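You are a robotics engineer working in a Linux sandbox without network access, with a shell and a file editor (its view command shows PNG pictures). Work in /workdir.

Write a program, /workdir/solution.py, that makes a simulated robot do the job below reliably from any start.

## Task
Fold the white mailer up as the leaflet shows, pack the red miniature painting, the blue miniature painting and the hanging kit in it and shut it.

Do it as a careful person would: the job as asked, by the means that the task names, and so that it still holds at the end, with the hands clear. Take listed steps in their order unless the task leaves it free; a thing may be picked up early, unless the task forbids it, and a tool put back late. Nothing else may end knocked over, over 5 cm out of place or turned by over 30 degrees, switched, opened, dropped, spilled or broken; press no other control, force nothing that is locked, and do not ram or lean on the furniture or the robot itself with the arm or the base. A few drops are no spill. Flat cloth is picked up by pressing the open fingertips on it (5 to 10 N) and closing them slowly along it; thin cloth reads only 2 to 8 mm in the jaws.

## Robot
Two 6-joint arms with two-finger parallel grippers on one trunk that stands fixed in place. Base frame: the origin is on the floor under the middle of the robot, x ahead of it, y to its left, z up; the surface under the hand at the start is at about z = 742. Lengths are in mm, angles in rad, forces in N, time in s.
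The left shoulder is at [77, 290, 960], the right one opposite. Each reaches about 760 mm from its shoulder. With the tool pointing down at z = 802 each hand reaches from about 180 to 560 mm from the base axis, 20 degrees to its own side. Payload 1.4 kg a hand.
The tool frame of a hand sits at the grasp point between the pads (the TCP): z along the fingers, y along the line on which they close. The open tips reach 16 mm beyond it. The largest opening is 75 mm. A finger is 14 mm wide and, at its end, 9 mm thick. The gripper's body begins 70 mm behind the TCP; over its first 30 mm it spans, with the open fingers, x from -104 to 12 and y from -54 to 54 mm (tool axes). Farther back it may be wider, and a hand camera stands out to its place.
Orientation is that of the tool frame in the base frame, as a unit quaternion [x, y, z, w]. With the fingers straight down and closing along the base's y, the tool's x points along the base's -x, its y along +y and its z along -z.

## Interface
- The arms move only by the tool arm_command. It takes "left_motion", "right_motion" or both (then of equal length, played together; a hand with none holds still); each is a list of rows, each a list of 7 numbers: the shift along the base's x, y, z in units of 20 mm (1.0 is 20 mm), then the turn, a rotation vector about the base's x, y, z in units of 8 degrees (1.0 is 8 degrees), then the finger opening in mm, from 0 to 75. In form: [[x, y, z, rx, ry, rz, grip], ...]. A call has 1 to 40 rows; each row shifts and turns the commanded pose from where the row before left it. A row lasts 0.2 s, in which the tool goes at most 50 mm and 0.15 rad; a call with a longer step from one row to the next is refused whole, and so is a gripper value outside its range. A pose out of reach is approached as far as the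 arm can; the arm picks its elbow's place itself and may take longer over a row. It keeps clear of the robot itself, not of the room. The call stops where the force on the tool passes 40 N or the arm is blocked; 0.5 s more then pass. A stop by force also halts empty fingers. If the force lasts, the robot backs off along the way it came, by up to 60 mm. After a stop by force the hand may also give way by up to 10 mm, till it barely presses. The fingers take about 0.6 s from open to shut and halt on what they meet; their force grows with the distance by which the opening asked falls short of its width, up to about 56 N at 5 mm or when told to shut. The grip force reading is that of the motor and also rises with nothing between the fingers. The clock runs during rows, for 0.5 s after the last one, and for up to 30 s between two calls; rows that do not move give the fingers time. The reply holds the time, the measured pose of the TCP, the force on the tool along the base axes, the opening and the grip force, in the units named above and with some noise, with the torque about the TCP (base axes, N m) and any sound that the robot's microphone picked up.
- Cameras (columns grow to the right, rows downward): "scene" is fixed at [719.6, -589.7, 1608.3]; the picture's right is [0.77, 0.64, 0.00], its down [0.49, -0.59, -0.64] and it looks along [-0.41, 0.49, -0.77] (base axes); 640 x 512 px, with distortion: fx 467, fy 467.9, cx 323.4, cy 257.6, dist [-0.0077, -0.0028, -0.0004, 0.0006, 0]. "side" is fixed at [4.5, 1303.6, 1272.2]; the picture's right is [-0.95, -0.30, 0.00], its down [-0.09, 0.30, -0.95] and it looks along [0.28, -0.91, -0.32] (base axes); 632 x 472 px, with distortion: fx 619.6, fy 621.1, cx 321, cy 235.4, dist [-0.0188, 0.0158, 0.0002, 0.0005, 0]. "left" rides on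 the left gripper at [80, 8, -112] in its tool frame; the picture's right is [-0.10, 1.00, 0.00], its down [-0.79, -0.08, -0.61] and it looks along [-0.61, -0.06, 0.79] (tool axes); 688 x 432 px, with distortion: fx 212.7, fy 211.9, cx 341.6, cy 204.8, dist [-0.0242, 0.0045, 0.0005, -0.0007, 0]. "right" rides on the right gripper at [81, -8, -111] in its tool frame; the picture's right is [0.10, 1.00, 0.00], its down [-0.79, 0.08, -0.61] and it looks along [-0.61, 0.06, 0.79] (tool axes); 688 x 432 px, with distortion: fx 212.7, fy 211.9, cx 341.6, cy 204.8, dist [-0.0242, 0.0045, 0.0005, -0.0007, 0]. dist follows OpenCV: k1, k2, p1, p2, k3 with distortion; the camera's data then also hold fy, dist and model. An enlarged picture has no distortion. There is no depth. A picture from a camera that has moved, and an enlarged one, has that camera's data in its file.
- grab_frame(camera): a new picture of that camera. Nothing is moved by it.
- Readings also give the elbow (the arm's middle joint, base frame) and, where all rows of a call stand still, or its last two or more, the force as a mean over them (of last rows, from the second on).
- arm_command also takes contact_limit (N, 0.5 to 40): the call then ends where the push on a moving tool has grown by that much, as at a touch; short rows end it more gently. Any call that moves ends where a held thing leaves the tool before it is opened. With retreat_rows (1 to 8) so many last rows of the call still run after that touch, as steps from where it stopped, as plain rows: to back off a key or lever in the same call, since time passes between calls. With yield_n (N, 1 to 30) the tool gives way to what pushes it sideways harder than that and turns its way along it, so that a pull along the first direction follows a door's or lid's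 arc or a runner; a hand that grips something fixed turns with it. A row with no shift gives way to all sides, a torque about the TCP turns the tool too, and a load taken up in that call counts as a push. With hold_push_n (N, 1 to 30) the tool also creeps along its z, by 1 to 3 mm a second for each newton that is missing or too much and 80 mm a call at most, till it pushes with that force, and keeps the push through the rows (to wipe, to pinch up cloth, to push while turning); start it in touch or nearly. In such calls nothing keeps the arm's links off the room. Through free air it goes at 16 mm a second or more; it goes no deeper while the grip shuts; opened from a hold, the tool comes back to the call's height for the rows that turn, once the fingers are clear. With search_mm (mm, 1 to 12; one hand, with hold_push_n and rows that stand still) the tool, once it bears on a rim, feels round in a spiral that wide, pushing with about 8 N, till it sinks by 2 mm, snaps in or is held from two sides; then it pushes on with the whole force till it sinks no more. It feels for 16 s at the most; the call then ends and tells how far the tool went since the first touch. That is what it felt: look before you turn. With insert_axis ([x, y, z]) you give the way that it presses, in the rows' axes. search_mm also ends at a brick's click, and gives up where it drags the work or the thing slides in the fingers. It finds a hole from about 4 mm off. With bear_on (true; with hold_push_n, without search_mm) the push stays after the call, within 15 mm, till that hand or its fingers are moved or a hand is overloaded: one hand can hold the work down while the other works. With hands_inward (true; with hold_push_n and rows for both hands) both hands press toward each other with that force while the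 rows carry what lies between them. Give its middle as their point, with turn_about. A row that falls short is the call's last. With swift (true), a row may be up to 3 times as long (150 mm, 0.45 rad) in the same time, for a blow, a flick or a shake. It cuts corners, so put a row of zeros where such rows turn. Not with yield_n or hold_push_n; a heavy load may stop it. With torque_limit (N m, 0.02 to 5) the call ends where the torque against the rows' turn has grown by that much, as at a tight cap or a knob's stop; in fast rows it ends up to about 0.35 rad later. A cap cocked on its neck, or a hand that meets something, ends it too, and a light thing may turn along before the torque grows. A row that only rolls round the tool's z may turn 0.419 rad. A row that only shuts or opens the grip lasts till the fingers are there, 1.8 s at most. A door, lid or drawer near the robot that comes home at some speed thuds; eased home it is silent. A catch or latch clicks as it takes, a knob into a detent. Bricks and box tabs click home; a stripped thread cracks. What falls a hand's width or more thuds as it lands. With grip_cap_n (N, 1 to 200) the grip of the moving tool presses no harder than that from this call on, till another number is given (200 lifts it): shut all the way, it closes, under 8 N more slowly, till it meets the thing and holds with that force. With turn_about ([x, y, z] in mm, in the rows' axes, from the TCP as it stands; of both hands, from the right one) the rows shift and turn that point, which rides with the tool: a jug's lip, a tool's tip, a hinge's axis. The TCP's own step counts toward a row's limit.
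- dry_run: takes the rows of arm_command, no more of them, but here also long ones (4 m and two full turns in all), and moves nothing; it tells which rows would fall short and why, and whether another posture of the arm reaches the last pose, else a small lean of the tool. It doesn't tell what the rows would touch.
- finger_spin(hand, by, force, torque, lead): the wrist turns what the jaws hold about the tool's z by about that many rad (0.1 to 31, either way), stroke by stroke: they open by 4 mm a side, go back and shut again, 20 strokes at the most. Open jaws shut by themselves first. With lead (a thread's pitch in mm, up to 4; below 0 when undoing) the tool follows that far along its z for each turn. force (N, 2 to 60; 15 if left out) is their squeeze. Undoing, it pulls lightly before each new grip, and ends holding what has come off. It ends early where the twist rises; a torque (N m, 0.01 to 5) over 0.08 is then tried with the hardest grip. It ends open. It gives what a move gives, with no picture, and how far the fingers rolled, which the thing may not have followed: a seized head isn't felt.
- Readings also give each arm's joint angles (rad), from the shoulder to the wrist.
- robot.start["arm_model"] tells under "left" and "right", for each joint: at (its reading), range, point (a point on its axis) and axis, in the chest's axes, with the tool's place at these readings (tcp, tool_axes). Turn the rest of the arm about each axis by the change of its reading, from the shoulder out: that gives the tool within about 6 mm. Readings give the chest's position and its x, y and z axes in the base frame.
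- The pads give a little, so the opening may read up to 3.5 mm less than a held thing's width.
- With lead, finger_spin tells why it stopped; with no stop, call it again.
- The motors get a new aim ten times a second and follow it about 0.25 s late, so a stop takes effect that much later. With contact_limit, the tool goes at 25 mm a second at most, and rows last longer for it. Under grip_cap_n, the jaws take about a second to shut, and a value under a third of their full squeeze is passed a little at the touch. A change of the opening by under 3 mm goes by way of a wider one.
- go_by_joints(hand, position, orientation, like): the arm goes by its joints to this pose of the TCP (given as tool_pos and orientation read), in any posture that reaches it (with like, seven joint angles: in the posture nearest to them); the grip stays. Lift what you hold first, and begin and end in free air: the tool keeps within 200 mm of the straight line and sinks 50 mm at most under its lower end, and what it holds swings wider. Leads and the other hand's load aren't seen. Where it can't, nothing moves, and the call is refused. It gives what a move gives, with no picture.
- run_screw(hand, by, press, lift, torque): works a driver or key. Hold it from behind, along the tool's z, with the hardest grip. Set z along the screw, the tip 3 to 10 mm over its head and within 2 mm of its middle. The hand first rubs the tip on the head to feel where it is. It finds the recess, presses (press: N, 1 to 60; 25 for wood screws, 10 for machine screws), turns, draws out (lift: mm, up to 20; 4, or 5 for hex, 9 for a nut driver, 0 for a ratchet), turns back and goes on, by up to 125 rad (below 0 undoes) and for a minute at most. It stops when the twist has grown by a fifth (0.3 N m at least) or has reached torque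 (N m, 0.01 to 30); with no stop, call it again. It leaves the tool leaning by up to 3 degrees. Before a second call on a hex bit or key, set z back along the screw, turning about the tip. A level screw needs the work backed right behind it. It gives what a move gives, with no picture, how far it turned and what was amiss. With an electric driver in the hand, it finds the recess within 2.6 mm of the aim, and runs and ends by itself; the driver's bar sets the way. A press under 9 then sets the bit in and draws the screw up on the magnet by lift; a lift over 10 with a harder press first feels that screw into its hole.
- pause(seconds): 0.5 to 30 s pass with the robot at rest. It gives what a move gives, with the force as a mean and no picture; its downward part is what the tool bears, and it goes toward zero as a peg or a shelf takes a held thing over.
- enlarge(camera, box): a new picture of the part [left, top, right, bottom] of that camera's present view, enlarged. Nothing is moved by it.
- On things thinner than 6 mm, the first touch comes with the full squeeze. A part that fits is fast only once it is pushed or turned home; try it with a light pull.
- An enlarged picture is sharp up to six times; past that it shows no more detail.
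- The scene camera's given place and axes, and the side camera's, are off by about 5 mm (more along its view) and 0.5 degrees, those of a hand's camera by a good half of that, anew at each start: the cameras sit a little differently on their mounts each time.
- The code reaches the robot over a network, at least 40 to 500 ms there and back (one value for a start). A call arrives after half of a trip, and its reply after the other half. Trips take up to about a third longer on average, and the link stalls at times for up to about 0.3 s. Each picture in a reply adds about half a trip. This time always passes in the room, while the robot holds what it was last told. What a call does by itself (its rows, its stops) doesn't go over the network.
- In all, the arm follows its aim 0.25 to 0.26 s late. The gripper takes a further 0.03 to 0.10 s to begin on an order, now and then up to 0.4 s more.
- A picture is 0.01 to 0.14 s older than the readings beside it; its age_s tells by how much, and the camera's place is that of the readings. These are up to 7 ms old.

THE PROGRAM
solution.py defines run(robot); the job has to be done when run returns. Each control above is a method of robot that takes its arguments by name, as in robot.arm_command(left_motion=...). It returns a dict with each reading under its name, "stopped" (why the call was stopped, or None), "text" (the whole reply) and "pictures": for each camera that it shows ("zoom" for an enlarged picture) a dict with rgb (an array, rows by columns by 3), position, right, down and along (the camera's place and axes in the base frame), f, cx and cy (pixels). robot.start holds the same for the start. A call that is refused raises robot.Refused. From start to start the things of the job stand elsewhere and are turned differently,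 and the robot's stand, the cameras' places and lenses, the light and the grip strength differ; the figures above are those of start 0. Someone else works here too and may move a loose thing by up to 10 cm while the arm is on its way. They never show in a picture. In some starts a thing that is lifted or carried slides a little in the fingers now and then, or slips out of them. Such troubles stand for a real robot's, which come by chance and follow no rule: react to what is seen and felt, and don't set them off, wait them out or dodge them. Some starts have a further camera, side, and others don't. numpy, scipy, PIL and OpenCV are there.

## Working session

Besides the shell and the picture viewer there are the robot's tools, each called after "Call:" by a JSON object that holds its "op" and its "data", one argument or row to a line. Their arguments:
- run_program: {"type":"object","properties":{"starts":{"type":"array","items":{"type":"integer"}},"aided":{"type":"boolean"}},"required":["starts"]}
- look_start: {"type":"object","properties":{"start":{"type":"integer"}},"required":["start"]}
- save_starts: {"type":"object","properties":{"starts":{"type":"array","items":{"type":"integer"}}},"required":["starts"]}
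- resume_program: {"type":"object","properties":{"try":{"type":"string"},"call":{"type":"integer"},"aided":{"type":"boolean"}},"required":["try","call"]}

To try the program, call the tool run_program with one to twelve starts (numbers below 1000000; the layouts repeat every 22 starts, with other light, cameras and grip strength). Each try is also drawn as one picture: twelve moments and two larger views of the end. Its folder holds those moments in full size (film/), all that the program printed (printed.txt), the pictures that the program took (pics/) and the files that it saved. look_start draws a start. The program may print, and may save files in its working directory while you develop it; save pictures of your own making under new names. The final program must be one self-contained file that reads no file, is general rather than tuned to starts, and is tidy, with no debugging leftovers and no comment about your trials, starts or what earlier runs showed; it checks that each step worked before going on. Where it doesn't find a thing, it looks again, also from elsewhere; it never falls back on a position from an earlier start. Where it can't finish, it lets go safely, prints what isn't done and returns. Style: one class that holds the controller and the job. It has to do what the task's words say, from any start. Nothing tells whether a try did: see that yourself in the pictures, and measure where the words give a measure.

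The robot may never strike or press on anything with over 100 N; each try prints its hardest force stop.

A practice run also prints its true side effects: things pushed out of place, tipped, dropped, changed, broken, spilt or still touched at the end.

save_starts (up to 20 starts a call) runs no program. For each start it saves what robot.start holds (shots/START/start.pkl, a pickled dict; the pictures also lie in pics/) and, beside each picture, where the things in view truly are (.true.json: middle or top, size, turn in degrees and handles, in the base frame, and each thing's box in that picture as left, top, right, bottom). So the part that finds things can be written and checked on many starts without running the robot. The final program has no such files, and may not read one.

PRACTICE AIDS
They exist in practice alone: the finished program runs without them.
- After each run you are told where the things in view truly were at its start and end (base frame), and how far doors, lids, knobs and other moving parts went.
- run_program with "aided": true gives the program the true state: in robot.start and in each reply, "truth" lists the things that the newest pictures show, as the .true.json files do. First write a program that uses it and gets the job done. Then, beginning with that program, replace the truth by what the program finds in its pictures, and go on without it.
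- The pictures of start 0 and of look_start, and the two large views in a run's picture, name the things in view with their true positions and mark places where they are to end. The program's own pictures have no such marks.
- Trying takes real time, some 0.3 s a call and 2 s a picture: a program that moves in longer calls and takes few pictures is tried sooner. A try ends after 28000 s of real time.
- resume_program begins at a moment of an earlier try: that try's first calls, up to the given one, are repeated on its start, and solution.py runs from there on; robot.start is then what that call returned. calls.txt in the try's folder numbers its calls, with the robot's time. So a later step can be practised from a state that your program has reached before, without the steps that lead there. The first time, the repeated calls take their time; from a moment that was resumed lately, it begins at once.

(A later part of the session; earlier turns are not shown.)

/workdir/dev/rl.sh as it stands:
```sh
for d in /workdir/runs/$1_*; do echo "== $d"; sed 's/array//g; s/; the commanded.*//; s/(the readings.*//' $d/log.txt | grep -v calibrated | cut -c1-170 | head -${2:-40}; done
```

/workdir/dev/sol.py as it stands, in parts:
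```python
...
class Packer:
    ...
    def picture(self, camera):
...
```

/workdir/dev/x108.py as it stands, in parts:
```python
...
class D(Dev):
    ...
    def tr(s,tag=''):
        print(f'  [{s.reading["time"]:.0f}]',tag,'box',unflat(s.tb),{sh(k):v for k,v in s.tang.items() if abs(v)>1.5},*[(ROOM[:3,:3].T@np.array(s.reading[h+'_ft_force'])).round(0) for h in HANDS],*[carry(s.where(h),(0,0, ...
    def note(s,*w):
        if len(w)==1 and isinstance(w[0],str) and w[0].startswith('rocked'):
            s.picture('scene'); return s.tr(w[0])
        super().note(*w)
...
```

Call:
{"op": "run_program", "data": {
  "starts": [194,62,84],
  "aided": true
}}

```text
start 194: the program ran to its end; ended at 107 s after 69 calls; force stops 2, the hardest at 40 N; side effects: none; picture: runs/109_start194/film.png
truly, at the start (base frame, mm): white mailer middle [414.0, 9.0, 743.0], turned -85.0 degrees; red miniature painting middle [258.0, 377.0, 750.0], turned 145.0 degrees; white mailer inside top [418.0, 10.0, 745.0], turned -85.0 degrees; blue miniature painting middle [290.0, 258.0, 750.0], turned 162.0 degrees; hanging kit middle [423.0, -422.0, 750.0], turned -80.0 degrees; white mailer left front ear middle [313.0, 116.0, 744.0], turned to 0.3 degrees (shut 90.0, open 0.0); white mailer right front ear middle [333.0, -113.0, 744.0], turned to 0.3 degrees (shut 90.0, open 0.0); white mailer left wall top middle [399.0, 179.0, 744.0], turned to -0.0 degrees (shut 90.0, open 0.0); white mailer left outer wall middle [403.0, 139.0, 744.0], turned to 0.1 degrees (shut 90.0, open 0.0); white mailer left inner wall middle [396.0, 218.0, 744.0], turned to 0.1 degrees (shut 90.0, open 0.0); white mailer front wall middle [321.0, 1.0, 744.0], turned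 to 0.1 degrees (shut 90.0, open 0.0); white mailer right outer wall middle [425.0, -120.0, 744.0], turned to 0.0 degrees (shut 90.0, open 0.0); white mailer right wall top middle [429.0, -160.0, 744.0], turned to 0.1 degrees (shut 90.0, open 0.0); white mailer right inner wall middle [432.0, -199.0, 744.0], turned to 0.2 degrees (shut 90.0, open 0.0); white mailer left back ear middle [495.0, 132.0, 744.0], turned to 0.4 degrees (shut 90.0, open 0.0); white mailer right back ear middle [515.0, -97.0, 744.0], turned to 0.4 degrees (shut 90.0, open 0.0)
truly, at the end (base frame, mm): white mailer middle [447.0, 28.0, 743.0], turned -87.0 degrees; red miniature painting middle [258.0, 377.0, 750.0], turned 145.0 degrees; white mailer inside top [451.0, 29.0, 745.0], turned -87.0 degrees; blue miniature painting middle [290.0, 258.0, 750.0], turned 162.0 degrees; hanging kit middle [423.0, -422.0, 750.0], turned -80.0 degrees; white mailer left wall top middle [439.0, 198.0, 744.0], turned to 0.0 degrees (shut 90.0, open 0.0); white mailer left outer wall middle [441.0, 158.0, 744.0], turned to 0.0 degrees (shut 90.0, open 0.0); white mailer left inner wall middle [437.0, 237.0, 744.0], turned to 0.1 degrees (shut 90.0, open 0.0); white mailer left front ear middle [350.0, 139.0, 744.0], turned to 0.3 degrees (shut 90.0, open 0.0); white mailer right inner wall middle [457.0, -180.0, 744.0], turned to 0.1 degrees (shut 90.0, open 0.0); white mailer right wall top middle [456.0, -141.0, 744.0], turned to -0.0 degrees (shut 90.0, open 0.0); white mailer right front ear middle [361.0, -91.0, 744.0], turned to 0.4 degrees (shut 90.0, open 0.0); white mailer right outer wall middle [454.0, -101.0, 744.0], turned to 0.0 degrees (shut 90.0, open 0.0); white mailer left back ear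 middle [533.0, 148.0, 744.0], turned to 0.7 degrees (shut 90.0, open 0.0); white mailer front wall middle [354.0, 24.0, 744.0], turned to 0.2 degrees (shut 90.0, open 0.0); white mailer right back ear middle [544.0, -82.0, 744.0], turned to 0.4 degrees (shut 90.0, open 0.0)
truly, parts that move: white mailer left front ear turns from 90 (shut) to 0 (open) degrees: 0.3 at the start, 0.3 to 0.3 on the way, 0.3 at the end; white mailer right front ear turns from 90 (shut) to 0 (open) degrees: 0.3 at the start, 0.3 to 0.4 on the way, 0.4 at the end; white mailer left wall top turns from 90 (shut) to 0 (open) degrees: -0 at the start, -0.1 to -0 on the way, 0 at the end; white mailer left outer wall turns from 90 (shut) to 0 (open) degrees: 0.1 at the start, 0 to 0.1 on the way, 0 at the end; white mailer left inner wall turns from 90 (shut) to 0 (open) degrees: 0.1 at the start, -0 to 0.1 on the way, 0.1 at the end; white mailer front wall turns from 90 (shut) to 0 (open) degrees: 0.1 at the start, 0.1 to 0.2 on the way, 0.2 at the end; white mailer right outer wall turns from 90 (shut) to 0 (open) degrees: 0 at the start, 0 to 0 on the way, 0 at the end; white mailer right wall top turns from 90 (shut) to 0 (open) degrees: 0.1 at the start, 0 to 0.1 on the way, -0 at the end

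start 62: the program ran to its end; ended at 88 s after 70 calls; force stops 2, the hardest at 40 N; side effects: none; picture: runs/109_start62/film.png
truly, at the start (base frame, mm): white mailer middle [412.0, 7.0, 743.0], turned -85.0 degrees; red miniature painting middle [258.0, 377.0, 750.0], turned 145.0 degrees; white mailer inside top [416.0, 8.0, 745.0], turned -85.0 degrees; blue miniature painting middle [290.0, 258.0, 750.0], turned 162.0 degrees; hanging kit middle [423.0, -422.0, 750.0], turned -80.0 degrees; white mailer right front ear middle [331.0, -115.0, 744.0], turned to 0.3 degrees (shut 90.0, open 0.0); white mailer left inner wall middle [395.0, 216.0, 743.0], turned to 0.0 degrees (shut 90.0, open 0.0); white mailer front wall middle [320.0, -1.0, 744.0], turned to 0.1 degrees (shut 90.0, open 0.0); white mailer left wall top middle [398.0, 176.0, 743.0], turned to -0.0 degrees (shut 90.0, open 0.0); white mailer left outer wall middle [402.0, 137.0, 743.0], turned to 0.0 degrees (shut 90.0, open 0.0); white mailer left front ear middle [311.0, 114.0, 744.0], turned to 0.5 degrees (shut 90.0, open 0.0); white mailer right outer wall middle [423.0, -122.0, 743.0], turned to 0.0 degrees (shut 90.0, open 0.0); white mailer right wall top middle [427.0, -162.0, 744.0], turned to 0.0 degrees (shut 90.0, open 0.0); white mailer right inner wall middle [430.0, -201.0, 744.0], turned to 0.1 degrees (shut 90.0, open 0.0); white mailer left back ear middle [494.0, 130.0, 744.0], turned to 0.4 degrees (shut 90.0, open 0.0); white mailer right back ear middle [513.0, -100.0, 744.0], turned to 0.4 degrees (shut 90.0, open 0.0)
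truly, at the end (base frame, mm): white mailer middle [513.0, 1.0, 743.0], turned -82.0 degrees; red miniature painting middle [258.0, 377.0, 750.0], turned 145.0 degrees; white mailer inside top [517.0, 1.0, 745.0], turned -82.0 degrees; blue miniature painting middle [290.0, 258.0, 750.0], turned 162.0 degrees; hanging kit middle [423.0, -422.0, 750.0], turned -80.0 degrees; white mailer left inner wall middle [486.0, 208.0, 744.0], turned to 0.0 degrees (shut 90.0, open 0.0); white mailer left front ear middle [407.0, 103.0, 744.0], turned to 0.5 degrees (shut 90.0, open 0.0); white mailer left wall top middle [491.0, 169.0, 744.0], turned to 0.0 degrees (shut 90.0, open 0.0); white mailer right front ear middle [437.0, -125.0, 744.0], turned to 0.3 degrees (shut 90.0, open 0.0); white mailer left outer wall middle [496.0, 130.0, 744.0], turned to 0.0 degrees (shut 90.0, open 0.0); white mailer right wall top middle [535.0, -168.0, 744.0], turned to -0.0 degrees (shut 90.0, open 0.0); white mailer right inner wall middle [541.0, -207.0, 744.0], turned to 0.1 degrees (shut 90.0, open 0.0); white mailer right outer wall middle [530.0, -128.0, 744.0], turned to 0.0 degrees (shut 90.0, open 0.0); white mailer front wall middle [421.0, -11.0, 744.0], turned to 0.2 degrees (shut 90.0, open 0.0); white mailer left back ear middle [589.0, 127.0, 744.0], turned to 0.6 degrees (shut 90.0, open 0.0); white mailer right back ear middle [619.0, -101.0, 744.0], turned to 0.4 degrees (shut 90.0, open 0.0)
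truly, parts that move: white mailer right front ear turns from 90 (shut) to 0 (open) degrees: 0.3 at the start, 0.3 to 0.3 on the way, 0.3 at the end; white mailer left inner wall turns from 90 (shut) to 0 (open) degrees: 0 at the start, 0 to 0 on the way, 0 at the end; white mailer front wall turns from 90 (shut) to 0 (open) degrees: 0.1 at the start, 0.1 to 0.2 on the way, 0.2 at the end; white mailer left wall top turns from 90 (shut) to 0 (open) degrees: -0 at the start, -0 to 0.1 on the way, 0 at the end; white mailer left outer wall turns from 90 (shut) to 0 (open) degrees: 0 at the start, 0 to 0.1 on the way, 0 at the end; white mailer left front ear turns from 90 (shut) to 0 (open) degrees: 0.5 at the start, 0.5 to 0.5 on the way, 0.5 at the end; white mailer right outer wall turns from 90 (shut) to 0 (open) degrees: 0 at the start, 0 to 0 on the way, 0 at the end; white mailer right wall top turns from 90 (shut) to 0 (open) degrees: 0 at the start, 0 to 0 on the way, -0 at the end

start 84: the program ran to its end; ended at 85 s after 69 calls; force stops 2, the hardest at 40 N; side effects: none; picture: runs/109_start84/film.png
truly, at the start (base frame, mm): white mailer middle [413.0, 8.0, 744.0], turned -85.0 degrees; red miniature painting middle [258.0, 377.0, 750.0], turned 145.0 degrees; white mailer inside top [417.0, 9.0, 745.0], turned -85.0 degrees; blue miniature painting middle [290.0, 258.0, 750.0], turned 162.0 degrees; hanging kit middle [423.0, -422.0, 750.0], turned -80.0 degrees; white mailer right front ear middle [333.0, -115.0, 744.0], turned to 0.3 degrees (shut 90.0, open 0.0); white mailer front wall middle [321.0, 0.0, 744.0], turned to 0.2 degrees (shut 90.0, open 0.0); white mailer right outer wall middle [425.0, -121.0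, 744.0], turned to 0.0 degrees (shut 90.0, open 0.0); white mailer right wall top middle [429.0, -161.0, 744.0], turned to 0.0 degrees (shut 90.0, open 0.0); white mailer right inner wall middle [432.0, -200.0, 744.0], turned to 0.1 degrees (shut 90.0, open 0.0); white mailer left front ear middle [311.0, 114.0, 744.0], turned to 0.4 degrees (shut 90.0, open 0.0); white mailer left wall top middle [397.0, 177.0, 744.0], turned to -0.0 degrees (shut 90.0, open 0.0); white mailer left outer wall middle [401.0, 138.0, 744.0], turned to 0.0 degrees (shut 90.0, open 0.0); white mailer right back ear middle [515.0, -98.0, 744.0], turned to 0.5 degrees (shut 90.0, open 0.0); white mailer left inner wall middle [394.0, 216.0, 744.0], turned to 0.0 degrees (shut 90.0, open 0.0); white mailer back wall middle [506.0, 17.0, 743.0], turned to 0.0 degrees (shut 90.0, open 0.0)
truly, at the end (base frame, mm): white mailer middle [489.0, 13.0, 743.0], turned -84.0 degrees; red miniature painting middle [258.0, 377.0, 750.0], turned 145.0 degrees; white mailer inside top [493.0, 13.0, 745.0], turned -84.0 degrees; blue miniature painting middle [290.0, 258.0, 750.0], turned 162.0 degrees; hanging kit middle [423.0, -422.0, 750.0], turned -80.0 degrees; white mailer left inner wall middle [468.0, 221.0, 744.0], turned to 0.0 degrees (shut 90.0, open 0.0); white mailer left front ear middle [386.0, 118.0, 744.0], turned to 0.3 degrees (shut 90.0, open 0.0); white mailer left wall top middle [472.0, 182.0, 744.0], turned to 0.0 degrees (shut 90.0, open 0.0); white mailer left outer wall middle [476.0, 142.0, 744.0], turned to 0.0 degrees (shut 90.0, open 0.0); white mailer right front ear middle [409.0, -111.0, 744.0], turned to 0.4 degrees (shut 90.0, open 0.0); white mailer right wall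 top middle [505.0, -156.0, 744.0], turned to -0.0 degrees (shut 90.0, open 0.0); white mailer right inner wall middle [509.0, -195.0, 744.0], turned to 0.1 degrees (shut 90.0, open 0.0); white mailer right outer wall middle [501.0, -117.0, 744.0], turned to 0.0 degrees (shut 90.0, open 0.0); white mailer left back ear middle [569.0, 136.0, 744.0], turned to 0.8 degrees (shut 90.0, open 0.0); white mailer front wall middle [396.0, 4.0, 744.0], turned to 0.2 degrees (shut 90.0, open 0.0); white mailer right back ear middle [591.0, -93.0, 744.0], turned to 0.7 degrees (shut 90.0, open 0.0)
truly, parts that move: white mailer right front ear turns from 90 (shut) to 0 (open) degrees: 0.3 at the start, 0.3 to 0.4 on the way, 0.4 at the end; white mailer front wall turns from 90 (shut) to 0 (open) degrees: 0.2 at the start, -0.1 to 0.2 on the way, 0.2 at the end; white mailer right outer wall turns from 90 (shut) to 0 (open) degrees: 0 at the start, 0 to 0.2 on the way, 0 at the end; white mailer right wall top turns from 90 (shut) to 0 (open) degrees: 0 at the start, 0 to 0 on the way, -0 at the end; white mailer right inner wall turns from 90 (shut) to 0 (open) degrees: 0.1 at the start, 0.1 to 0.1 on the way, 0.1 at the end; white mailer left front ear turns from 90 (shut) to 0 (open) degrees: 0.4 at the start, 0.3 to 0.4 on the way, 0.3 at the end; white mailer left wall top turns from 90 (shut) to 0 (open) degrees: -0 at the start, -0.3 to -0 on the way, 0 at the end; white mailer left outer wall turns from 90 (shut) to 0 (open) degrees: 0 at the start, 0 to 0.4 on the way, 0 at the end
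```

```bash
bash /workdir/dev/rl.sh 109
```

```text
== /workdir/runs/109_start194
   leaflet (([-377.5,  613.8,   -4.3]), ([-134.4,  203.2,    0. ])) 2 9.2
  [24] rocked 0.0 box [-16. 420.   5.] {'L': 3.8} [-2. -7.  0.] [ 2. -3. 13.] [-206.  715.  225.] [-84. 508.  31.]
  [26] rocked 1.5 box [-16. 420.   5.] {'L': 3.6} [ 2. -0.  3.] [ 2. -3. 14.] [-215.  722.  232.] [-84. 508.  31.]
  [28] rocked 3.0 box [-16. 420.   5.] {'L': 3.5} [ -2. -10.   1.] [ 2. -3. 15.] [-226.  730.  234.] [-84. 508.  31.]
  [30] rocked 4.5 box [-16. 420.   5.] {'L': 3.4} [ -3. -11.   0.] [ 2. -3. 14.] [-230.  737.  236.] [-84. 508.  31.]
   !! 21 stopped in row 3 (right hand): the force on the tool passed its limit at 40 N 
  [33] rocked 6.0 box [-17. 421.   5.] {'L': 3.6} [-1. -4. -2.] [ 3. -4.  0.] [-230.  743.  239.] [-88. 511.  36.]
  [35] rocked 7.5 box [-18. 423.   4.] {'L': 3.0} [ 0. -6. -0.] [-0. -1.  0.] [-234.  747.  240.] [-89. 511.  36.]
  [37] rocked 9.0 box [-20. 429.   4.] {'L': 2.4} [ 1. -1.  1.] [ 1. -1.  0.] [-237.  756.  241.] [-88. 511.  36.]
   leaflet (([-385.5,  626.1,   -6.1]), ([-136.5,  192.6,    0. ])) 5 19.92
  [71] rocked 0.0 box [-26. 435.   4.] {'L': 2.8} [-1. -4.  2.] [ 3. -4. 16.] [-212.  724.  229.] [-98. 518.  35.]
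  [73] rocked 1.5 box [-26. 435.   4.] {'L': 2.8} [-2. -4.  1.] [ 3. -2. 15.] [-221.  731.  235.] [-98. 518.  35.]
  [76] rocked 3.0 box [-26. 435.   4.] {'L': 2.8} [-0. -4. -3.] [ 3. -3. 15.] [-229.  739.  235.] [-98. 518.  35.]
  [78] rocked 4.5 box [-26. 435.   4.] {'L': 2.8} [ 1.  4. -1.] [ 3. -3. 15.] [-234.  745.  243.] [-98. 518.  35.]
  [80] rocked 6.0 box [-26. 435.   4.] {'L': 2.8} [-0. -4. -0.] [ 3. -3. 15.] [-241.  751.  240.] [-98. 518.  35.]
  [82] rocked 7.5 box [-26. 436.   4.] {'L': 2.8} [ -2. -14.   0.] [ 4. -4. 16.] [-242.  756.  241.] [-98. 518.  35.]
   !! 53 stopped in row 3 (right hand): the force on the tool passed its limit at 40 N 
  [84] rocked 9.0 box [-27. 438.   4.] {'L': 2.7} [1. 2. 1.] [ 2. -4. -0.] [-240.  760.  245.] [-104.  519.   40.]
  [87] rocked 10.5 box [-28. 443.   3.] {'L': 2.0} [ -0. -12.  -0.] [ 1. -1. -0.] [-247.  771.  247.] [-103.  520.   40.]
  [89] rocked 12.0 box [-29. 446.   3.] {'L': 1.6, 'B': 1.9} [-0. -9. -0.] [ 1. -2.  1.] [-248.  778.  248.] [-103.  521.   40.]
   leaflet (([-391.5,  642.7,   -6.4]), ([-136.7,  186.5,    0. ])) 6 26.07
FAIL
== /workdir/runs/109_start62
   leaflet (([-372.1,  612.4,   -4.7]), ([-134.7,  204.2,    0. ])) 2 8.37
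   !! 13 stopped in row 12 (right hand): the force on the tool passed its limit at 40 N 
  [20] rocked 0.0 box [-10. 417.   5.] {'L': 3.9} [ 1.  0. -0.] [-1.  1.  0.] [-196.  705.  228.] [-81. 501.  21.]
  [22] rocked 1.5 box [-10. 423.   5.] {'L': 3.1} [-0. -6.  2.] [ 1. -0.  0.] [-203.  719.  235.] [-80. 500.  20.]
  [24] rocked 3.0 box [ -9. 429.   5.] {'L': 2.7} [0. 0. 0.] [-0.  0.  1.] [-212.  727.  240.] [-80. 500.  20.]
  [26] rocked 4.5 box [ -9. 433.   5.] {'L': 2.6} [ 1. -4.  1.] [-0. -0.  1.] [-216.  733.  243.] [-80. 500.  20.]
  [27] rocked 6.0 box [ -8. 440.   5.] {'L': 2.6} [ 0. -4.  1.] [0. 0. 0.] [-220.  740.  246.] [-80. 500.  20.]
  [29] rocked 7.5 box [ -8. 446.   5.] {'L': 2.4} [-0. -6.  1.] [ 0. -0.  1.] [-224.  746.  248.] [-80. 500.  20.]
  [30] rocked 9.0 box [ -7. 453.   5.] {'L': 2.3} [ 0. -4.  1.] [0. 1. 1.] [-229.  754.  251.] [-80. 500.  20.]
   leaflet (([-376. ,  645.3,   -4.6]), ([-137.7,  196.8,    0. ])) 4 16.13
   !! 42 stopped in row 12 (right hand): the force on the tool passed its limit at 40 N 
  [60] rocked 0.0 box [ -9. 458.   5.] {'L': 3.1} [ 1.  4. -1.] [-1.  1.  0.] [-202.  743.  231.] [-81. 541.  22.]
  [62] rocked 1.5 box [ -8. 465.   5.] {'L': 2.4} [ 0. -4.  0.] [1. 0. 1.] [-210.  753.  235.] [-81. 540.  22.]
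  [64] rocked 3.0 box [ -7. 471.   5.] {'L': 2.4} [ -3. -12.   2.] [-0. -0.  1.] [-217.  761.  239.] [-81. 540.  21.]
  [65] rocked 4.5 box [ -7. 478.   6.] {'L': 2.1} [ 0. -7.  0.] [-0. -1.  1.] [-223.  769.  243.] [-81. 540.  21.]
  [67] rocked 6.0 box [ -6. 484.   6.] {'L': 2.2} [-2. -8. -0.] [0. 1. 0.] [-227.  774.  245.] [-80. 540.  21.]
  [68] rocked 7.5 box [ -5. 492.   6.] {'L': 2.0} [ -0. -14.   1.] [-0.  0.  0.] [-231.  782.  246.] [-80. 540.  21.]
  [70] rocked 9.0 box [ -4. 497.   7.] {'L': 2.1} [ -0. -10.   1.] [-1.  1.  1.] [-235.  787.  249.] [-80. 540.  21.]
  [71] rocked 10.5 box [ -2. 506.   7.] {'L': 1.9} [ -1. -15.   2.] [-1. -0. -0.] [-238.  794.  251.] [-80. 540.  21.]
  [73] rocked 12.0 box [ -1. 513.   8.] {'L': 1.8} [ -1. -15.   2.] [-1. -1.  0.] [-242.  801.  252.] [-80. 540.  21.]
   leaflet (([-379.5,  679. ,   -0.1]), ([-139.3,  192. ,    0. ])) 4 18.82
FAIL
== /workdir/runs/109_start84
   leaflet (([-375.1,  614.2,   -4.7]), ([-134.7,  203.5,    0. ])) 2 9.01
  [20] rocked 0.0 box [-14. 419.   5.] {'L': 3.8} [-0. -3. -0.] [ 2. -2. 14.] [-203.  713.  228.] [-85. 498.  27.]
  [21] rocked 1.5 box [-15. 419.   5.] {'L': 4.1} [-0. -4.  1.] [ 2. -1. 14.] [-211.  722.  235.] [-84. 499.  27.]
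  [23] rocked 3.0 box [-17. 420.   4.] {'L': 3.6} [ 2. -2.  1.] [ 5. -7. 16.] [-216.  728.  240.] [-84. 502.  27.]
   !! 19 stopped in row 3 (right hand): the force on the tool passed its limit at 40 N 
  [24] rocked 4.5 box [-18. 421.   4.] {'L': 3.7} [ 1.  2. -1.] [ 1. -0.  1.] [-216.  731.  243.] [-87. 504.  31.]
  [26] rocked 6.0 box [-18. 427.   3.] {'L': 2.2} [ -1. -10.   1.] [ 1. -1.  0.] [-226.  742.  245.] [-87. 504.  32.]
  [28] rocked 7.5 box [-19. 434.   4.] {'L': 2.2} [ 0. -5.  1.] [ 1. -2.  1.] [-229.  748.  247.] [-87. 504.  32.]
  [29] rocked 9.0 box [-18. 440.   4.] {'L': 2.2} [ 1. -5.  0.] [1. 0. 1.] [-234.  756.  250.] [-87. 504.  32.]
   leaflet (([-381.6,  642.8,   -6.3]), ([-136.7,  195.4,    0. ])) 4 17.32
  [57] rocked 0.0 box [-24. 446.   4.] {'L': 3.0} [-2. -8. -0.] [ 3. -4. 16.] [-206.  738.  229.] [-91. 528.  30.]
  [59] rocked 1.5 box [-25. 447.   4.] {'L': 3.7} [ -3. -12.  -0.] [ 3. -3. 15.] [-213.  744.  230.] [-91. 529.  30.]
  [61] rocked 3.0 box [-27. 449.   3.] {'L': 3.3} [-0. -5.  1.] [ 2. -3. 13.] [-218.  752.  238.] [-93. 531.  31.]
  [62] rocked 4.5 box [-28. 450.   3.] {'L': 3.7} [ 1. -5.  1.] [ 1. -2. 13.] [-223.  760.  244.] [-93. 533.  31.]
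   !! 49 stopped in row 3 (right hand): the force on the tool passed its limit at 40 N 
  [64] rocked 6.0 box [-28. 452.   3.] {'L': 2.8} [0. 4. 0.] [-1.  2. -1.] [-223.  764.  253.] [-100.  538.   39.]
  [66] rocked 7.5 box [-23. 463.   4.] {'L': 1.8} [ 1. -5.  1.] [-0.  1. -0.] [-232.  775.  253.] [-98. 538.  38.]
  [68] rocked 9.0 box [-20. 470.   4.] {'L': 1.6} [ 1. -6.  1.] [ 0.  1. -0.] [-235.  781.  253.] [-98. 538.  38.]
  [69] rocked 10.5 box [-16. 480.   5.] {'L': 1.6} [ -1. -13.   2.] [ 0. -1. -0.] [-239.  788.  252.] [-98. 537.  38.]
  [70] rocked 12.0 box [-13. 489.   6.] {'L': 1.8} [3. 1. 1.] [-1.  0. -0.] [-243.  794.  253.] [-98. 537.  38.]
   leaflet (([-387.1,  670. ,   -3. ]), ([-139.7,  189.7,    0. ])) 4 20.97
FAIL
```

```bash
cd /workdir; python3 - <<'EOF'
s=open('runs/108_start62/solution.py').read()
s=s.replace("s.picture('scene'); return s.tr(w[0])","return")
open('dev/x108.py','w').write(s)
EOF
cp dev/x108.py solution.py
```

```text
(no output)
```

Call:
{"op": "run_program", "data": {
  "starts": [194,18,40,106,128,172],
  "aided": true
}}

```text
start 194: the program ran to its end; ended at 70 s after 30 calls; force stops 0; side effects: none; picture: runs/110_start194/film.png
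truly, at the start (base frame, mm): white mailer middle [414.0, 9.0, 743.0], turned -85.0 degrees; red miniature painting middle [258.0, 377.0, 750.0], turned 145.0 degrees; white mailer inside top [418.0, 10.0, 745.0], turned -85.0 degrees; blue miniature painting middle [290.0, 258.0, 750.0], turned 162.0 degrees; hanging kit middle [423.0, -422.0, 750.0], turned -80.0 degrees; white mailer left front ear middle [313.0, 116.0, 744.0], turned to 0.3 degrees (shut 90.0, open 0.0); white mailer right front ear middle [333.0, -113.0, 744.0], turned to 0.3 degrees (shut 90.0, open 0.0); white mailer left wall top middle [399.0, 179.0, 744.0], turned to -0.0 degrees (shut 90.0, open 0.0); white mailer left outer wall middle [403.0, 139.0, 744.0], turned to 0.1 degrees (shut 90.0, open 0.0); white mailer left inner wall middle [396.0, 218.0, 744.0], turned to 0.1 degrees (shut 90.0, open 0.0); white mailer front wall middle [321.0, 1.0, 744.0], turned to 0.1 degrees (shut 90.0, open 0.0); white mailer right outer wall middle [425.0, -120.0, 744.0], turned to 0.0 degrees (shut 90.0, open 0.0); white mailer right wall top middle [429.0, -160.0, 744.0], turned to 0.1 degrees (shut 90.0, open 0.0); white mailer right inner wall middle [432.0, -199.0, 744.0], turned to 0.2 degrees (shut 90.0, open 0.0); white mailer left back ear middle [495.0, 132.0, 744.0], turned to 0.4 degrees (shut 90.0, open 0.0); white mailer right back ear middle [515.0, -97.0, 744.0], turned to 0.4 degrees (shut 90.0, open 0.0)
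truly, at the end (base frame, mm): white mailer middle [430.0, 21.0, 744.0], turned -87.0 degrees; red miniature painting middle [258.0, 377.0, 750.0], turned 145.0 degrees; white mailer inside top [434.0, 21.0, 745.0], turned -87.0 degrees; blue miniature painting middle [290.0, 258.0, 750.0], turned 162.0 degrees; hanging kit middle [423.0, -422.0, 750.0], turned -80.0 degrees; white mailer left wall top middle [420.0, 190.0, 744.0], turned to -0.0 degrees (shut 90.0, open 0.0); white mailer left inner wall middle [418.0, 229.0, 744.0], turned to 0.1 degrees (shut 90.0, open 0.0); white mailer left outer wall middle [423.0, 151.0, 744.0], turned to 0.0 degrees (shut 90.0, open 0.0); white mailer right inner wall middle [442.0, -188.0, 744.0], turned to 0.0 degrees (shut 90.0, open 0.0); white mailer left front ear middle [332.0, 131.0, 744.0], turned to 0.7 degrees (shut 90.0, open 0.0); white mailer right wall top middle [440.0, -149.0, 743.0], turned to -0.0 degrees (shut 90.0, open 0.0); white mailer right outer wall middle [437.0, -109.0, 744.0], turned to -0.0 degrees (shut 90.0, open 0.0); white mailer right front ear middle [345.0, -99.0, 744.0], turned to 0.3 degrees (shut 90.0, open 0.0); white mailer left back ear middle [515.0, 141.0, 744.0], turned to 0.8 degrees (shut 90.0, open 0.0); white mailer right back ear middle [528.0, -89.0, 744.0], turned to 0.6 degrees (shut 90.0, open 0.0); white mailer front wall middle [338.0, 15.0, 744.0], turned to 0.1 degrees (shut 90.0, open 0.0)
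truly, parts that move: white mailer left front ear turns from 90 (shut) to 0 (open) degrees: 0.3 at the start, 0.3 to 0.8 on the way, 0.7 at the end; white mailer right front ear turns from 90 (shut) to 0 (open) degrees: 0.3 at the start, 0.3 to 0.3 on the way, 0.3 at the end; white mailer left wall top turns from 90 (shut) to 0 (open) degrees: -0 at the start, -0 to -0 on the way, -0 at the end; white mailer left outer wall turns from 90 (shut) to 0 (open) degrees: 0.1 at the start, 0 to 0.1 on the way, 0 at the end; white mailer left inner wall turns from 90 (shut) to 0 (open) degrees: 0.1 at the start, 0.1 to 0.1 on the way, 0.1 at the end; white mailer front wall turns from 90 (shut) to 0 (open) degrees: 0.1 at the start, 0.1 to 0.1 on the way, 0.1 at the end; white mailer right outer wall turns from 90 (shut) to 0 (open) degrees: 0 at the start, 0 to 0 on the way, -0 at the end; white mailer right wall top turns from 90 (shut) to 0 (open) degrees: 0.1 at the start, -0 to 0.1 on the way, -0 at the end

start 18: the program ran to its end; ended at 123 s after 53 calls; force stops 2, the hardest at 40 N; side effects: none; picture: runs/110_start18/film.png
truly, at the start (base frame, mm): white mailer middle [413.0, 9.0, 744.0], turned -85.0 degrees; red miniature painting middle [258.0, 377.0, 750.0], turned 145.0 degrees; white mailer inside top [417.0, 9.0, 745.0], turned -85.0 degrees; blue miniature painting middle [290.0, 258.0, 750.0], turned 162.0 degrees; hanging kit middle [423.0, -422.0, 750.0], turned -80.0 degrees; white mailer right front ear middle [333.0, -114.0, 744.0], turned to 0.4 degrees (shut 90.0, open 0.0); white mailer left inner wall middle [394.0, 217.0, 744.0], turned to 0.0 degrees (shut 90.0, open 0.0); white mailer left wall top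 middle [398.0, 178.0, 744.0], turned to -0.0 degrees (shut 90.0, open 0.0); white mailer front wall middle [321.0, 1.0, 744.0], turned to 0.2 degrees (shut 90.0, open 0.0); white mailer left outer wall middle [402.0, 139.0, 744.0], turned to 0.0 degrees (shut 90.0, open 0.0); white mailer right outer wall middle [425.0, -120.0, 744.0], turned to -0.0 degrees (shut 90.0, open 0.0); white mailer left front ear middle [312.0, 115.0, 744.0], turned to 0.3 degrees (shut 90.0, open 0.0); white mailer right wall top middle [429.0, -160.0, 744.0], turned to 0.0 degrees (shut 90.0, open 0.0); white mailer right inner wall middle [433.0, -199.0, 744.0], turned to 0.1 degrees (shut 90.0, open 0.0); white mailer left back ear middle [494.0, 132.0, 744.0], turned to 0.5 degrees (shut 90.0, open 0.0); white mailer right back ear middle [515.0, -97.0, 744.0], turned to 0.3 degrees (shut 90.0, open 0.0)
truly, at the end (base frame, mm): white mailer middle [457.0, 27.0, 744.0], turned -91.0 degrees; red miniature painting middle [258.0, 377.0, 750.0], turned 145.0 degrees; white mailer inside top [461.0, 27.0, 745.0], turned -91.0 degrees; blue miniature painting middle [290.0, 258.0, 750.0], turned 162.0 degrees; hanging kit middle [423.0, -422.0, 750.0], turned -80.0 degrees; white mailer left front ear middle [367.0, 143.0, 744.0], turned to 0.3 degrees (shut 90.0, open 0.0); white mailer left wall top middle [459.0, 197.0, 744.0], turned to -0.0 degrees (shut 90.0, open 0.0); white mailer left inner wall middle [460.0, 236.0, 744.0], turned to 0.0 degrees (shut 90.0, open 0.0); white mailer left outer wall middle [459.0, 157.0, 744.0], turned to -0.1 degrees (shut 90.0, open 0.0); white mailer right inner wall middle [455.0, -182.0, 744.0], turned to 0.1 degrees (shut 90.0, open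 0.0); white mailer right wall top middle [455.0, -143.0, 744.0], turned to 0.0 degrees (shut 90.0, open 0.0); white mailer right front ear middle [364.0, -87.0, 744.0], turned to 0.5 degrees (shut 90.0, open 0.0); white mailer right outer wall middle [456.0, -103.0, 744.0], turned to 0.2 degrees (shut 90.0, open 0.0); white mailer left back ear middle [550.0, 141.0, 744.0], turned to 0.7 degrees (shut 90.0, open 0.0); white mailer front wall middle [365.0, 28.0, 744.0], turned to 0.2 degrees (shut 90.0, open 0.0); white mailer right back ear middle [547.0, -89.0, 744.0], turned to 0.6 degrees (shut 90.0, open 0.0)
truly, parts that move: white mailer right front ear turns from 90 (shut) to 0 (open) degrees: 0.4 at the start, 0.4 to 0.5 on the way, 0.5 at the end; white mailer left inner wall turns from 90 (shut) to 0 (open) degrees: 0 at the start, 0 to 0.1 on the way, 0 at the end; white mailer left wall top turns from 90 (shut) to 0 (open) degrees: -0 at the start, -0 to -0 on the way, -0 at the end; white mailer front wall turns from 90 (shut) to 0 (open) degrees: 0.2 at the start, 0 to 0.2 on the way, 0.2 at the end; white mailer left outer wall turns from 90 (shut) to 0 (open) degrees: 0 at the start, -0.1 to 0 on the way, -0.1 at the end; white mailer right outer wall turns from 90 (shut) to 0 (open) degrees: -0 at the start, -0 to 0.2 on the way, 0.2 at the end; white mailer left front ear turns from 90 (shut) to 0 (open) degrees: 0.3 at the start, 0.3 to 0.3 on the way, 0.3 at the end; white mailer right wall top turns from 90 (shut) to 0 (open) degrees: 0 at the start, 0 to 0 on the way, 0 at the end

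start 40: the program ran to its end; ended at 112 s after 53 calls; force stops 4, the hardest at 40 N; side effects: none; picture: runs/110_start40/film.png
truly, at the start (base frame, mm): white mailer middle [411.0, 9.0, 744.0], turned -86.0 degrees; red miniature painting middle [258.0, 377.0, 750.0], turned 145.0 degrees; white mailer inside top [415.0, 9.0, 745.0], turned -86.0 degrees; blue miniature painting middle [290.0, 258.0, 750.0], turned 162.0 degrees; hanging kit middle [423.0, -422.0, 750.0], turned -80.0 degrees; white mailer right front ear middle [329.0, -113.0, 744.0], turned to 0.3 degrees (shut 90.0, open 0.0); white mailer right outer wall middle [421.0, -121.0, 744.0], turned to 0.0 degrees (shut 90.0, open 0.0); white mailer front wall middle [319.0, 2.0, 744.0], turned to 0.1 degrees (shut 90.0, open 0.0); white mailer left front ear middle [311.0, 117.0, 744.0], turned to 0.4 degrees (shut 90.0, open 0.0); white mailer right wall top middle [424.0, -160.0, 744.0], turned to 0.0 degrees (shut 90.0, open 0.0); white mailer left wall top middle [399.0, 178.0, 744.0], turned to -0.0 degrees (shut 90.0, open 0.0); white mailer right inner wall middle [427.0, -200.0, 744.0], turned to 0.1 degrees (shut 90.0, open 0.0); white mailer left inner wall middle [396.0, 217.0, 744.0], turned to 0.0 degrees (shut 90.0, open 0.0); white mailer left outer wall middle [402.0, 139.0, 744.0], turned to 0.2 degrees (shut 90.0, open 0.0); white mailer right back ear middle [511.0, -99.0, 744.0], turned to 0.4 degrees (shut 90.0, open 0.0); white mailer left back ear middle [494.0, 131.0, 744.0], turned to 0.5 degrees (shut 90.0, open 0.0)
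truly, at the end (base frame, mm): white mailer middle [473.0, 26.0, 743.0], turned -95.0 degrees; red miniature painting middle [258.0, 377.0, 750.0], turned 145.0 degrees; white mailer inside top [477.0, 25.0, 745.0], turned -95.0 degrees; blue miniature painting middle [290.0, 258.0, 750.0], turned 162.0 degrees; hanging kit middle [423.0, -422.0, 750.0], turned -80.0 degrees; white mailer left front ear middle [392.0, 149.0, 744.0], turned to 0.4 degrees (shut 90.0, open 0.0); white mailer right inner wall middle [454.0, -182.0, 744.0], turned to -0.0 degrees (shut 90.0, open 0.0); white mailer left wall top middle [488.0, 195.0, 744.0], turned to -0.2 degrees (shut 90.0, open 0.0); white mailer right wall top middle [457.0, -143.0, 744.0], turned to -0.1 degrees (shut 90.0, open 0.0); white mailer left outer wall middle [484.0, 155.0, 744.0], turned to 0.1 degrees (shut 90.0, open 0.0); white mailer left inner wall middle [492.0, 234.0, 744.0], turned to -0.1 degrees (shut 90.0, open 0.0); white mailer right front ear middle [371.0, -81.0, 744.0], turned to 0.6 degrees (shut 90.0, open 0.0); white mailer right outer wall middle [461.0, -104.0, 744.0], turned to 0.1 degrees (shut 90.0, open 0.0); white mailer front wall middle [380.0, 34.0, 744.0], turned to 0.4 degrees (shut 90.0, open 0.0); white mailer left back ear middle [574.0, 132.0, 744.0], turned to 0.9 degrees (shut 90.0, open 0.0); white mailer right back ear middle [554.0, -97.0, 744.0], turned to 0.6 degrees (shut 90.0, open 0.0)
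truly, parts that move: white mailer right front ear turns from 90 (shut) to 0 (open) degrees: 0.3 at the start, 0.3 to 0.6 on the way, 0.6 at the end; white mailer right outer wall turns from 90 (shut) to 0 (open) degrees: 0 at the start, 0 to 0.1 on the way, 0.1 at the end; white mailer front wall turns from 90 (shut) to 0 (open) degrees: 0.1 at the start, -0.2 to 0.4 on the way, 0.4 at the end; white mailer left front ear turns from 90 (shut) to 0 (open) degrees: 0.4 at the start, 0.3 to 0.4 on the way, 0.4 at the end; white mailer right wall top turns from 90 (shut) to 0 (open) degrees: 0 at the start, -0.1 to 0 on the way, -0.1 at the end; white mailer left wall top turns from 90 (shut) to 0 (open) degrees: -0 at the start, -0.2 to -0 on the way, -0.2 at the end; white mailer right inner wall turns from 90 (shut) to 0 (open) degrees: 0.1 at the start, 0 to 0.1 on the way, -0 at the end; white mailer left inner wall turns from 90 (shut) to 0 (open) degrees: 0 at the start, -0.1 to 0 on the way, -0.1 at the end

start 106: the program ran to its end; ended at 61 s after 30 calls; force stops 1, the hardest at 40 N; side effects: none; picture: runs/110_start106/film.png
truly, at the start (base frame, mm): white mailer middle [413.0, 8.0, 744.0], turned -85.0 degrees; red miniature painting middle [258.0, 377.0, 750.0], turned 145.0 degrees; white mailer inside top [417.0, 9.0, 745.0], turned -85.0 degrees; blue miniature painting middle [290.0, 258.0, 750.0], turned 162.0 degrees; hanging kit middle [423.0, -422.0, 750.0], turned -80.0 degrees; white mailer right front ear middle [332.0, -115.0, 744.0], turned to 0.3 degrees (shut 90.0, open 0.0); white mailer left inner wall middle [394.0, 217.0, 744.0], turned to 0.0 degrees (shut 90.0, open 0.0); white mailer left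 wall top middle [398.0, 178.0, 744.0], turned to -0.0 degrees (shut 90.0, open 0.0); white mailer left outer wall middle [401.0, 138.0, 744.0], turned to 0.1 degrees (shut 90.0, open 0.0); white mailer left front ear middle [311.0, 115.0, 744.0], turned to 0.3 degrees (shut 90.0, open 0.0); white mailer front wall middle [321.0, 0.0, 744.0], turned to 0.1 degrees (shut 90.0, open 0.0); white mailer right outer wall middle [425.0, -121.0, 744.0], turned to 0.0 degrees (shut 90.0, open 0.0); white mailer right wall top middle [428.0, -161.0, 744.0], turned to 0.0 degrees (shut 90.0, open 0.0); white mailer right inner wall middle [432.0, -200.0, 744.0], turned to 0.1 degrees (shut 90.0, open 0.0); white mailer left back ear middle [494.0, 131.0, 744.0], turned to 0.4 degrees (shut 90.0, open 0.0); white mailer right back ear middle [515.0, -98.0, 744.0], turned to 0.3 degrees (shut 90.0, open 0.0)
truly, at the end (base frame, mm): white mailer middle [422.0, 24.0, 744.0], turned -92.0 degrees; red miniature painting middle [258.0, 377.0, 750.0], turned 145.0 degrees; white mailer inside top [426.0, 24.0, 745.0], turned -92.0 degrees; blue miniature painting middle [290.0, 258.0, 750.0], turned 162.0 degrees; hanging kit middle [423.0, -422.0, 750.0], turned -80.0 degrees; white mailer left wall top middle [428.0, 193.0, 743.0], turned to -0.0 degrees (shut 90.0, open 0.0); white mailer left inner wall middle [429.0, 233.0, 744.0], turned to 0.1 degrees (shut 90.0, open 0.0); white mailer left outer wall middle [426.0, 154.0, 744.0], turned to -0.0 degrees (shut 90.0, open 0.0); white mailer right inner wall middle [416.0, -185.0, 744.0], turned to 0.1 degrees (shut 90.0, open 0.0); white mailer left front ear middle [334.0, 142.0, 744.0], turned to 0.3 degrees (shut 90.0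, open 0.0); white mailer right wall top middle [417.0, -146.0, 743.0], turned to -0.0 degrees (shut 90.0, open 0.0); white mailer right outer wall middle [418.0, -106.0, 743.0], turned to -0.0 degrees (shut 90.0, open 0.0); white mailer left back ear middle [518.0, 136.0, 744.0], turned to 0.7 degrees (shut 90.0, open 0.0); white mailer right front ear middle [327.0, -89.0, 744.0], turned to 0.3 degrees (shut 90.0, open 0.0); white mailer right back ear middle [510.0, -94.0, 744.0], turned to 0.4 degrees (shut 90.0, open 0.0); white mailer front wall middle [330.0, 27.0, 744.0], turned to 0.0 degrees (shut 90.0, open 0.0)
truly, parts that move: white mailer right front ear turns from 90 (shut) to 0 (open) degrees: 0.3 at the start, 0.3 to 0.3 on the way, 0.3 at the end; white mailer left inner wall turns from 90 (shut) to 0 (open) degrees: 0 at the start, 0 to 0.1 on the way, 0.1 at the end; white mailer left wall top turns from 90 (shut) to 0 (open) degrees: -0 at the start, -0.1 to -0 on the way, -0 at the end; white mailer left outer wall turns from 90 (shut) to 0 (open) degrees: 0.1 at the start, 0 to 0.1 on the way, -0 at the end; white mailer left front ear turns from 90 (shut) to 0 (open) degrees: 0.3 at the start, 0.2 to 0.3 on the way, 0.3 at the end; white mailer front wall turns from 90 (shut) to 0 (open) degrees: 0.1 at the start, -0 to 0.1 on the way, 0 at the end; white mailer right outer wall turns from 90 (shut) to 0 (open) degrees: 0 at the start, 0 to 0 on the way, -0 at the end; white mailer right wall top turns from 90 (shut) to 0 (open) degrees: 0 at the start, 0 to 0 on the way, -0 at the end

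start 128: the program ran to its end; ended at 112 s after 53 calls; force stops 7, the hardest at 40 N; side effects: none; picture: runs/110_start128/film.png
truly, at the start (base frame, mm): white mailer middle [413.0, 8.0, 744.0], turned -85.0 degrees; red miniature painting middle [258.0, 377.0, 750.0], turned 145.0 degrees; white mailer inside top [417.0, 9.0, 745.0], turned -85.0 degrees; blue miniature painting middle [290.0, 258.0, 750.0], turned 162.0 degrees; hanging kit middle [423.0, -422.0, 750.0], turned -80.0 degrees; white mailer right front ear middle [332.0, -115.0, 744.0], turned to 0.3 degrees (shut 90.0, open 0.0); white mailer front wall middle [321.0, 0.0, 744.0], turned to 0.1 degrees (shut 90.0, open 0.0); white mailer right outer wall middle [425.0, -121.0, 744.0], turned to 0.0 degrees (shut 90.0, open 0.0); white mailer right wall top middle [428.0, -161.0, 744.0], turned to 0.0 degrees (shut 90.0, open 0.0); white mailer left front ear middle [312.0, 115.0, 744.0], turned to 0.3 degrees (shut 90.0, open 0.0); white mailer right inner wall middle [432.0, -200.0, 744.0], turned to 0.1 degrees (shut 90.0, open 0.0); white mailer left wall top middle [398.0, 177.0, 744.0], turned to -0.0 degrees (shut 90.0, open 0.0); white mailer left outer wall middle [401.0, 138.0, 744.0], turned to 0.1 degrees (shut 90.0, open 0.0); white mailer left inner wall middle [394.0, 216.0, 744.0], turned to 0.0 degrees (shut 90.0, open 0.0); white mailer right back ear middle [515.0, -98.0, 744.0], turned to 0.3 degrees (shut 90.0, open 0.0); white mailer back wall middle [506.0, 17.0, 743.0], turned to 0.0 degrees (shut 90.0, open 0.0)
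truly, at the end (base frame, mm): white mailer middle [474.0, 40.0, 744.0], turned -96.0 degrees; red miniature painting middle [258.0, 377.0, 750.0], turned 145.0 degrees; white mailer inside top [478.0, 40.0, 745.0], turned -96.0 degrees; blue miniature painting middle [290.0, 258.0, 750.0], turned 162.0 degrees; hanging kit middle [423.0, -422.0, 750.0], turned -80.0 degrees; white mailer left front ear middle [394.0, 164.0, 744.0], turned to 0.4 degrees (shut 90.0, open 0.0); white mailer right inner wall middle [452.0, -168.0, 744.0], turned to 0.1 degrees (shut 90.0, open 0.0); white mailer left outer wall middle [487.0, 169.0, 744.0], turned to 0.0 degrees (shut 90.0, open 0.0); white mailer left wall top middle [491.0, 209.0, 744.0], turned to 0.0 degrees (shut 90.0, open 0.0); white mailer right wall top middle [456.0, -129.0, 744.0], turned to 0.0 degrees (shut 90.0, open 0.0); white mailer left inner wall middle [495.0, 248.0, 744.0], turned to 0.0 degrees (shut 90.0, open 0.0); white mailer right outer wall middle [460.0, -89.0, 744.0], turned to 0.2 degrees (shut 90.0, open 0.0); white mailer right front ear middle [371.0, -65.0, 744.0], turned to 0.6 degrees (shut 90.0, open 0.0); white mailer front wall middle [381.0, 49.0, 744.0], turned to 0.1 degrees (shut 90.0, open 0.0); white mailer left back ear middle [577.0, 145.0, 744.0], turned to 0.7 degrees (shut 90.0, open 0.0); white mailer right back ear middle [553.0, -84.0, 744.0], turned to 0.7 degrees (shut 90.0, open 0.0)
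truly, parts that move: white mailer right front ear turns from 90 (shut) to 0 (open) degrees: 0.3 at the start, 0.3 to 0.6 on the way, 0.6 at the end; white mailer front wall turns from 90 (shut) to 0 (open) degrees: 0.1 at the start, 0 to 0.1 on the way, 0.1 at the end; white mailer right outer wall turns from 90 (shut) to 0 (open) degrees: 0 at the start, 0 to 0.2 on the way, 0.2 at the end; white mailer right wall top turns from 90 (shut) to 0 (open) degrees: 0 at the start, 0 to 0 on the way, 0 at the end; white mailer left front ear turns from 90 (shut) to 0 (open) degrees: 0.3 at the start, 0.3 to 0.4 on the way, 0.4 at the end; white mailer right inner wall turns from 90 (shut) to 0 (open) degrees: 0.1 at the start, 0.1 to 0.1 on the way, 0.1 at the end; white mailer left wall top turns from 90 (shut) to 0 (open) degrees: -0 at the start, -0.2 to -0 on the way, 0 at the end; white mailer left outer wall turns from 90 (shut) to 0 (open) degrees: 0.1 at the start, 0 to 0.3 on the way, 0 at the end

start 172: the program ran to its end; ended at 55 s after 30 calls; force stops 1, the hardest at 40 N; side effects: none; picture: runs/110_start172/film.png
truly, at the start (base frame, mm): white mailer middle [414.0, 10.0, 744.0], turned -85.0 degrees; red miniature painting middle [258.0, 377.0, 750.0], turned 145.0 degrees; white mailer inside top [418.0, 10.0, 745.0], turned -85.0 degrees; blue miniature painting middle [290.0, 258.0, 750.0], turned 162.0 degrees; hanging kit middle [423.0, -422.0, 750.0], turned -80.0 degrees; white mailer left wall top middle [400.0, 179.0, 744.0], turned to -0.0 degrees (shut 90.0, open 0.0); white mailer left outer wall middle [403.0, 139.0, 744.0], turned to 0.1 degrees (shut 90.0, open 0.0); white mailer left inner wall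 middle [397.0, 218.0, 744.0], turned to 0.1 degrees (shut 90.0, open 0.0); white mailer left front ear middle [313.0, 117.0, 744.0], turned to 0.3 degrees (shut 90.0, open 0.0); white mailer left back ear middle [496.0, 132.0, 744.0], turned to 0.6 degrees (shut 90.0, open 0.0); white mailer right front ear middle [332.0, -113.0, 744.0], turned to 0.3 degrees (shut 90.0, open 0.0); white mailer front wall middle [322.0, 2.0, 744.0], turned to 0.1 degrees (shut 90.0, open 0.0); white mailer back wall middle [507.0, 18.0, 743.0], turned to 0.0 degrees (shut 90.0, open 0.0); white mailer left lid wing middle [588.0, 134.0, 747.0], turned to -0.9 degrees (shut 90.0, open 0.0); white mailer right outer wall middle [425.0, -120.0, 744.0], turned to 0.0 degrees (shut 90.0, open 0.0); white mailer right wall top middle [428.0, -159.0, 744.0], turned to -0.0 degrees (shut 90.0, open 0.0)
truly, at the end (base frame, mm): white mailer middle [432.0, 29.0, 744.0], turned -97.0 degrees; red miniature painting middle [258.0, 377.0, 750.0], turned 145.0 degrees; white mailer inside top [436.0, 28.0, 745.0], turned -97.0 degrees; blue miniature painting middle [290.0, 258.0, 750.0], turned 162.0 degrees; hanging kit middle [423.0, -422.0, 750.0], turned -80.0 degrees; white mailer left wall top middle [453.0, 197.0, 743.0], turned to -0.0 degrees (shut 90.0, open 0.0); white mailer left front ear middle [355.0, 155.0, 744.0], turned to 0.3 degrees (shut 90.0, open 0.0); white mailer right inner wall middle [406.0, -179.0, 744.0], turned to 0.0 degrees (shut 90.0, open 0.0); white mailer left outer wall middle [448.0, 158.0, 744.0], turned to -0.0 degrees (shut 90.0, open 0.0); white mailer left inner wall middle [458.0, 236.0, 744.0], turned to 0.0 degrees (shut 90.0, open 0.0); white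 mailer right wall top middle [410.0, -140.0, 744.0], turned to -0.1 degrees (shut 90.0, open 0.0); white mailer right outer wall middle [415.0, -100.0, 744.0], turned to 0.0 degrees (shut 90.0, open 0.0); white mailer right front ear middle [326.0, -74.0, 744.0], turned to 0.3 degrees (shut 90.0, open 0.0); white mailer left back ear middle [537.0, 132.0, 744.0], turned to 1.0 degrees (shut 90.0, open 0.0); white mailer right back ear middle [508.0, -97.0, 744.0], turned to 0.7 degrees (shut 90.0, open 0.0); white mailer front wall middle [340.0, 40.0, 744.0], turned to 0.1 degrees (shut 90.0, open 0.0)
truly, parts that move: white mailer left wall top turns from 90 (shut) to 0 (open) degrees: -0 at the start, -0.1 to -0 on the way, -0 at the end; white mailer left outer wall turns from 90 (shut) to 0 (open) degrees: 0.1 at the start, 0 to 0.1 on the way, -0 at the end; white mailer left inner wall turns from 90 (shut) to 0 (open) degrees: 0.1 at the start, 0 to 0.1 on the way, 0 at the end; white mailer left front ear turns from 90 (shut) to 0 (open) degrees: 0.3 at the start, 0.3 to 0.3 on the way, 0.3 at the end; white mailer left back ear turns from 90 (shut) to 0 (open) degrees: 0.6 at the start, 0.6 to 1.2 on the way, 1 at the end; white mailer right front ear turns from 90 (shut) to 0 (open) degrees: 0.3 at the start, 0.3 to 0.3 on the way, 0.3 at the end; white mailer front wall turns from 90 (shut) to 0 (open) degrees: 0.1 at the start, 0 to 0.1 on the way, 0.1 at the end; white mailer back wall turns from 90 (shut) to 0 (open) degrees: 0 at the start, 0 to 0.1 on the way, 0 at the end
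```

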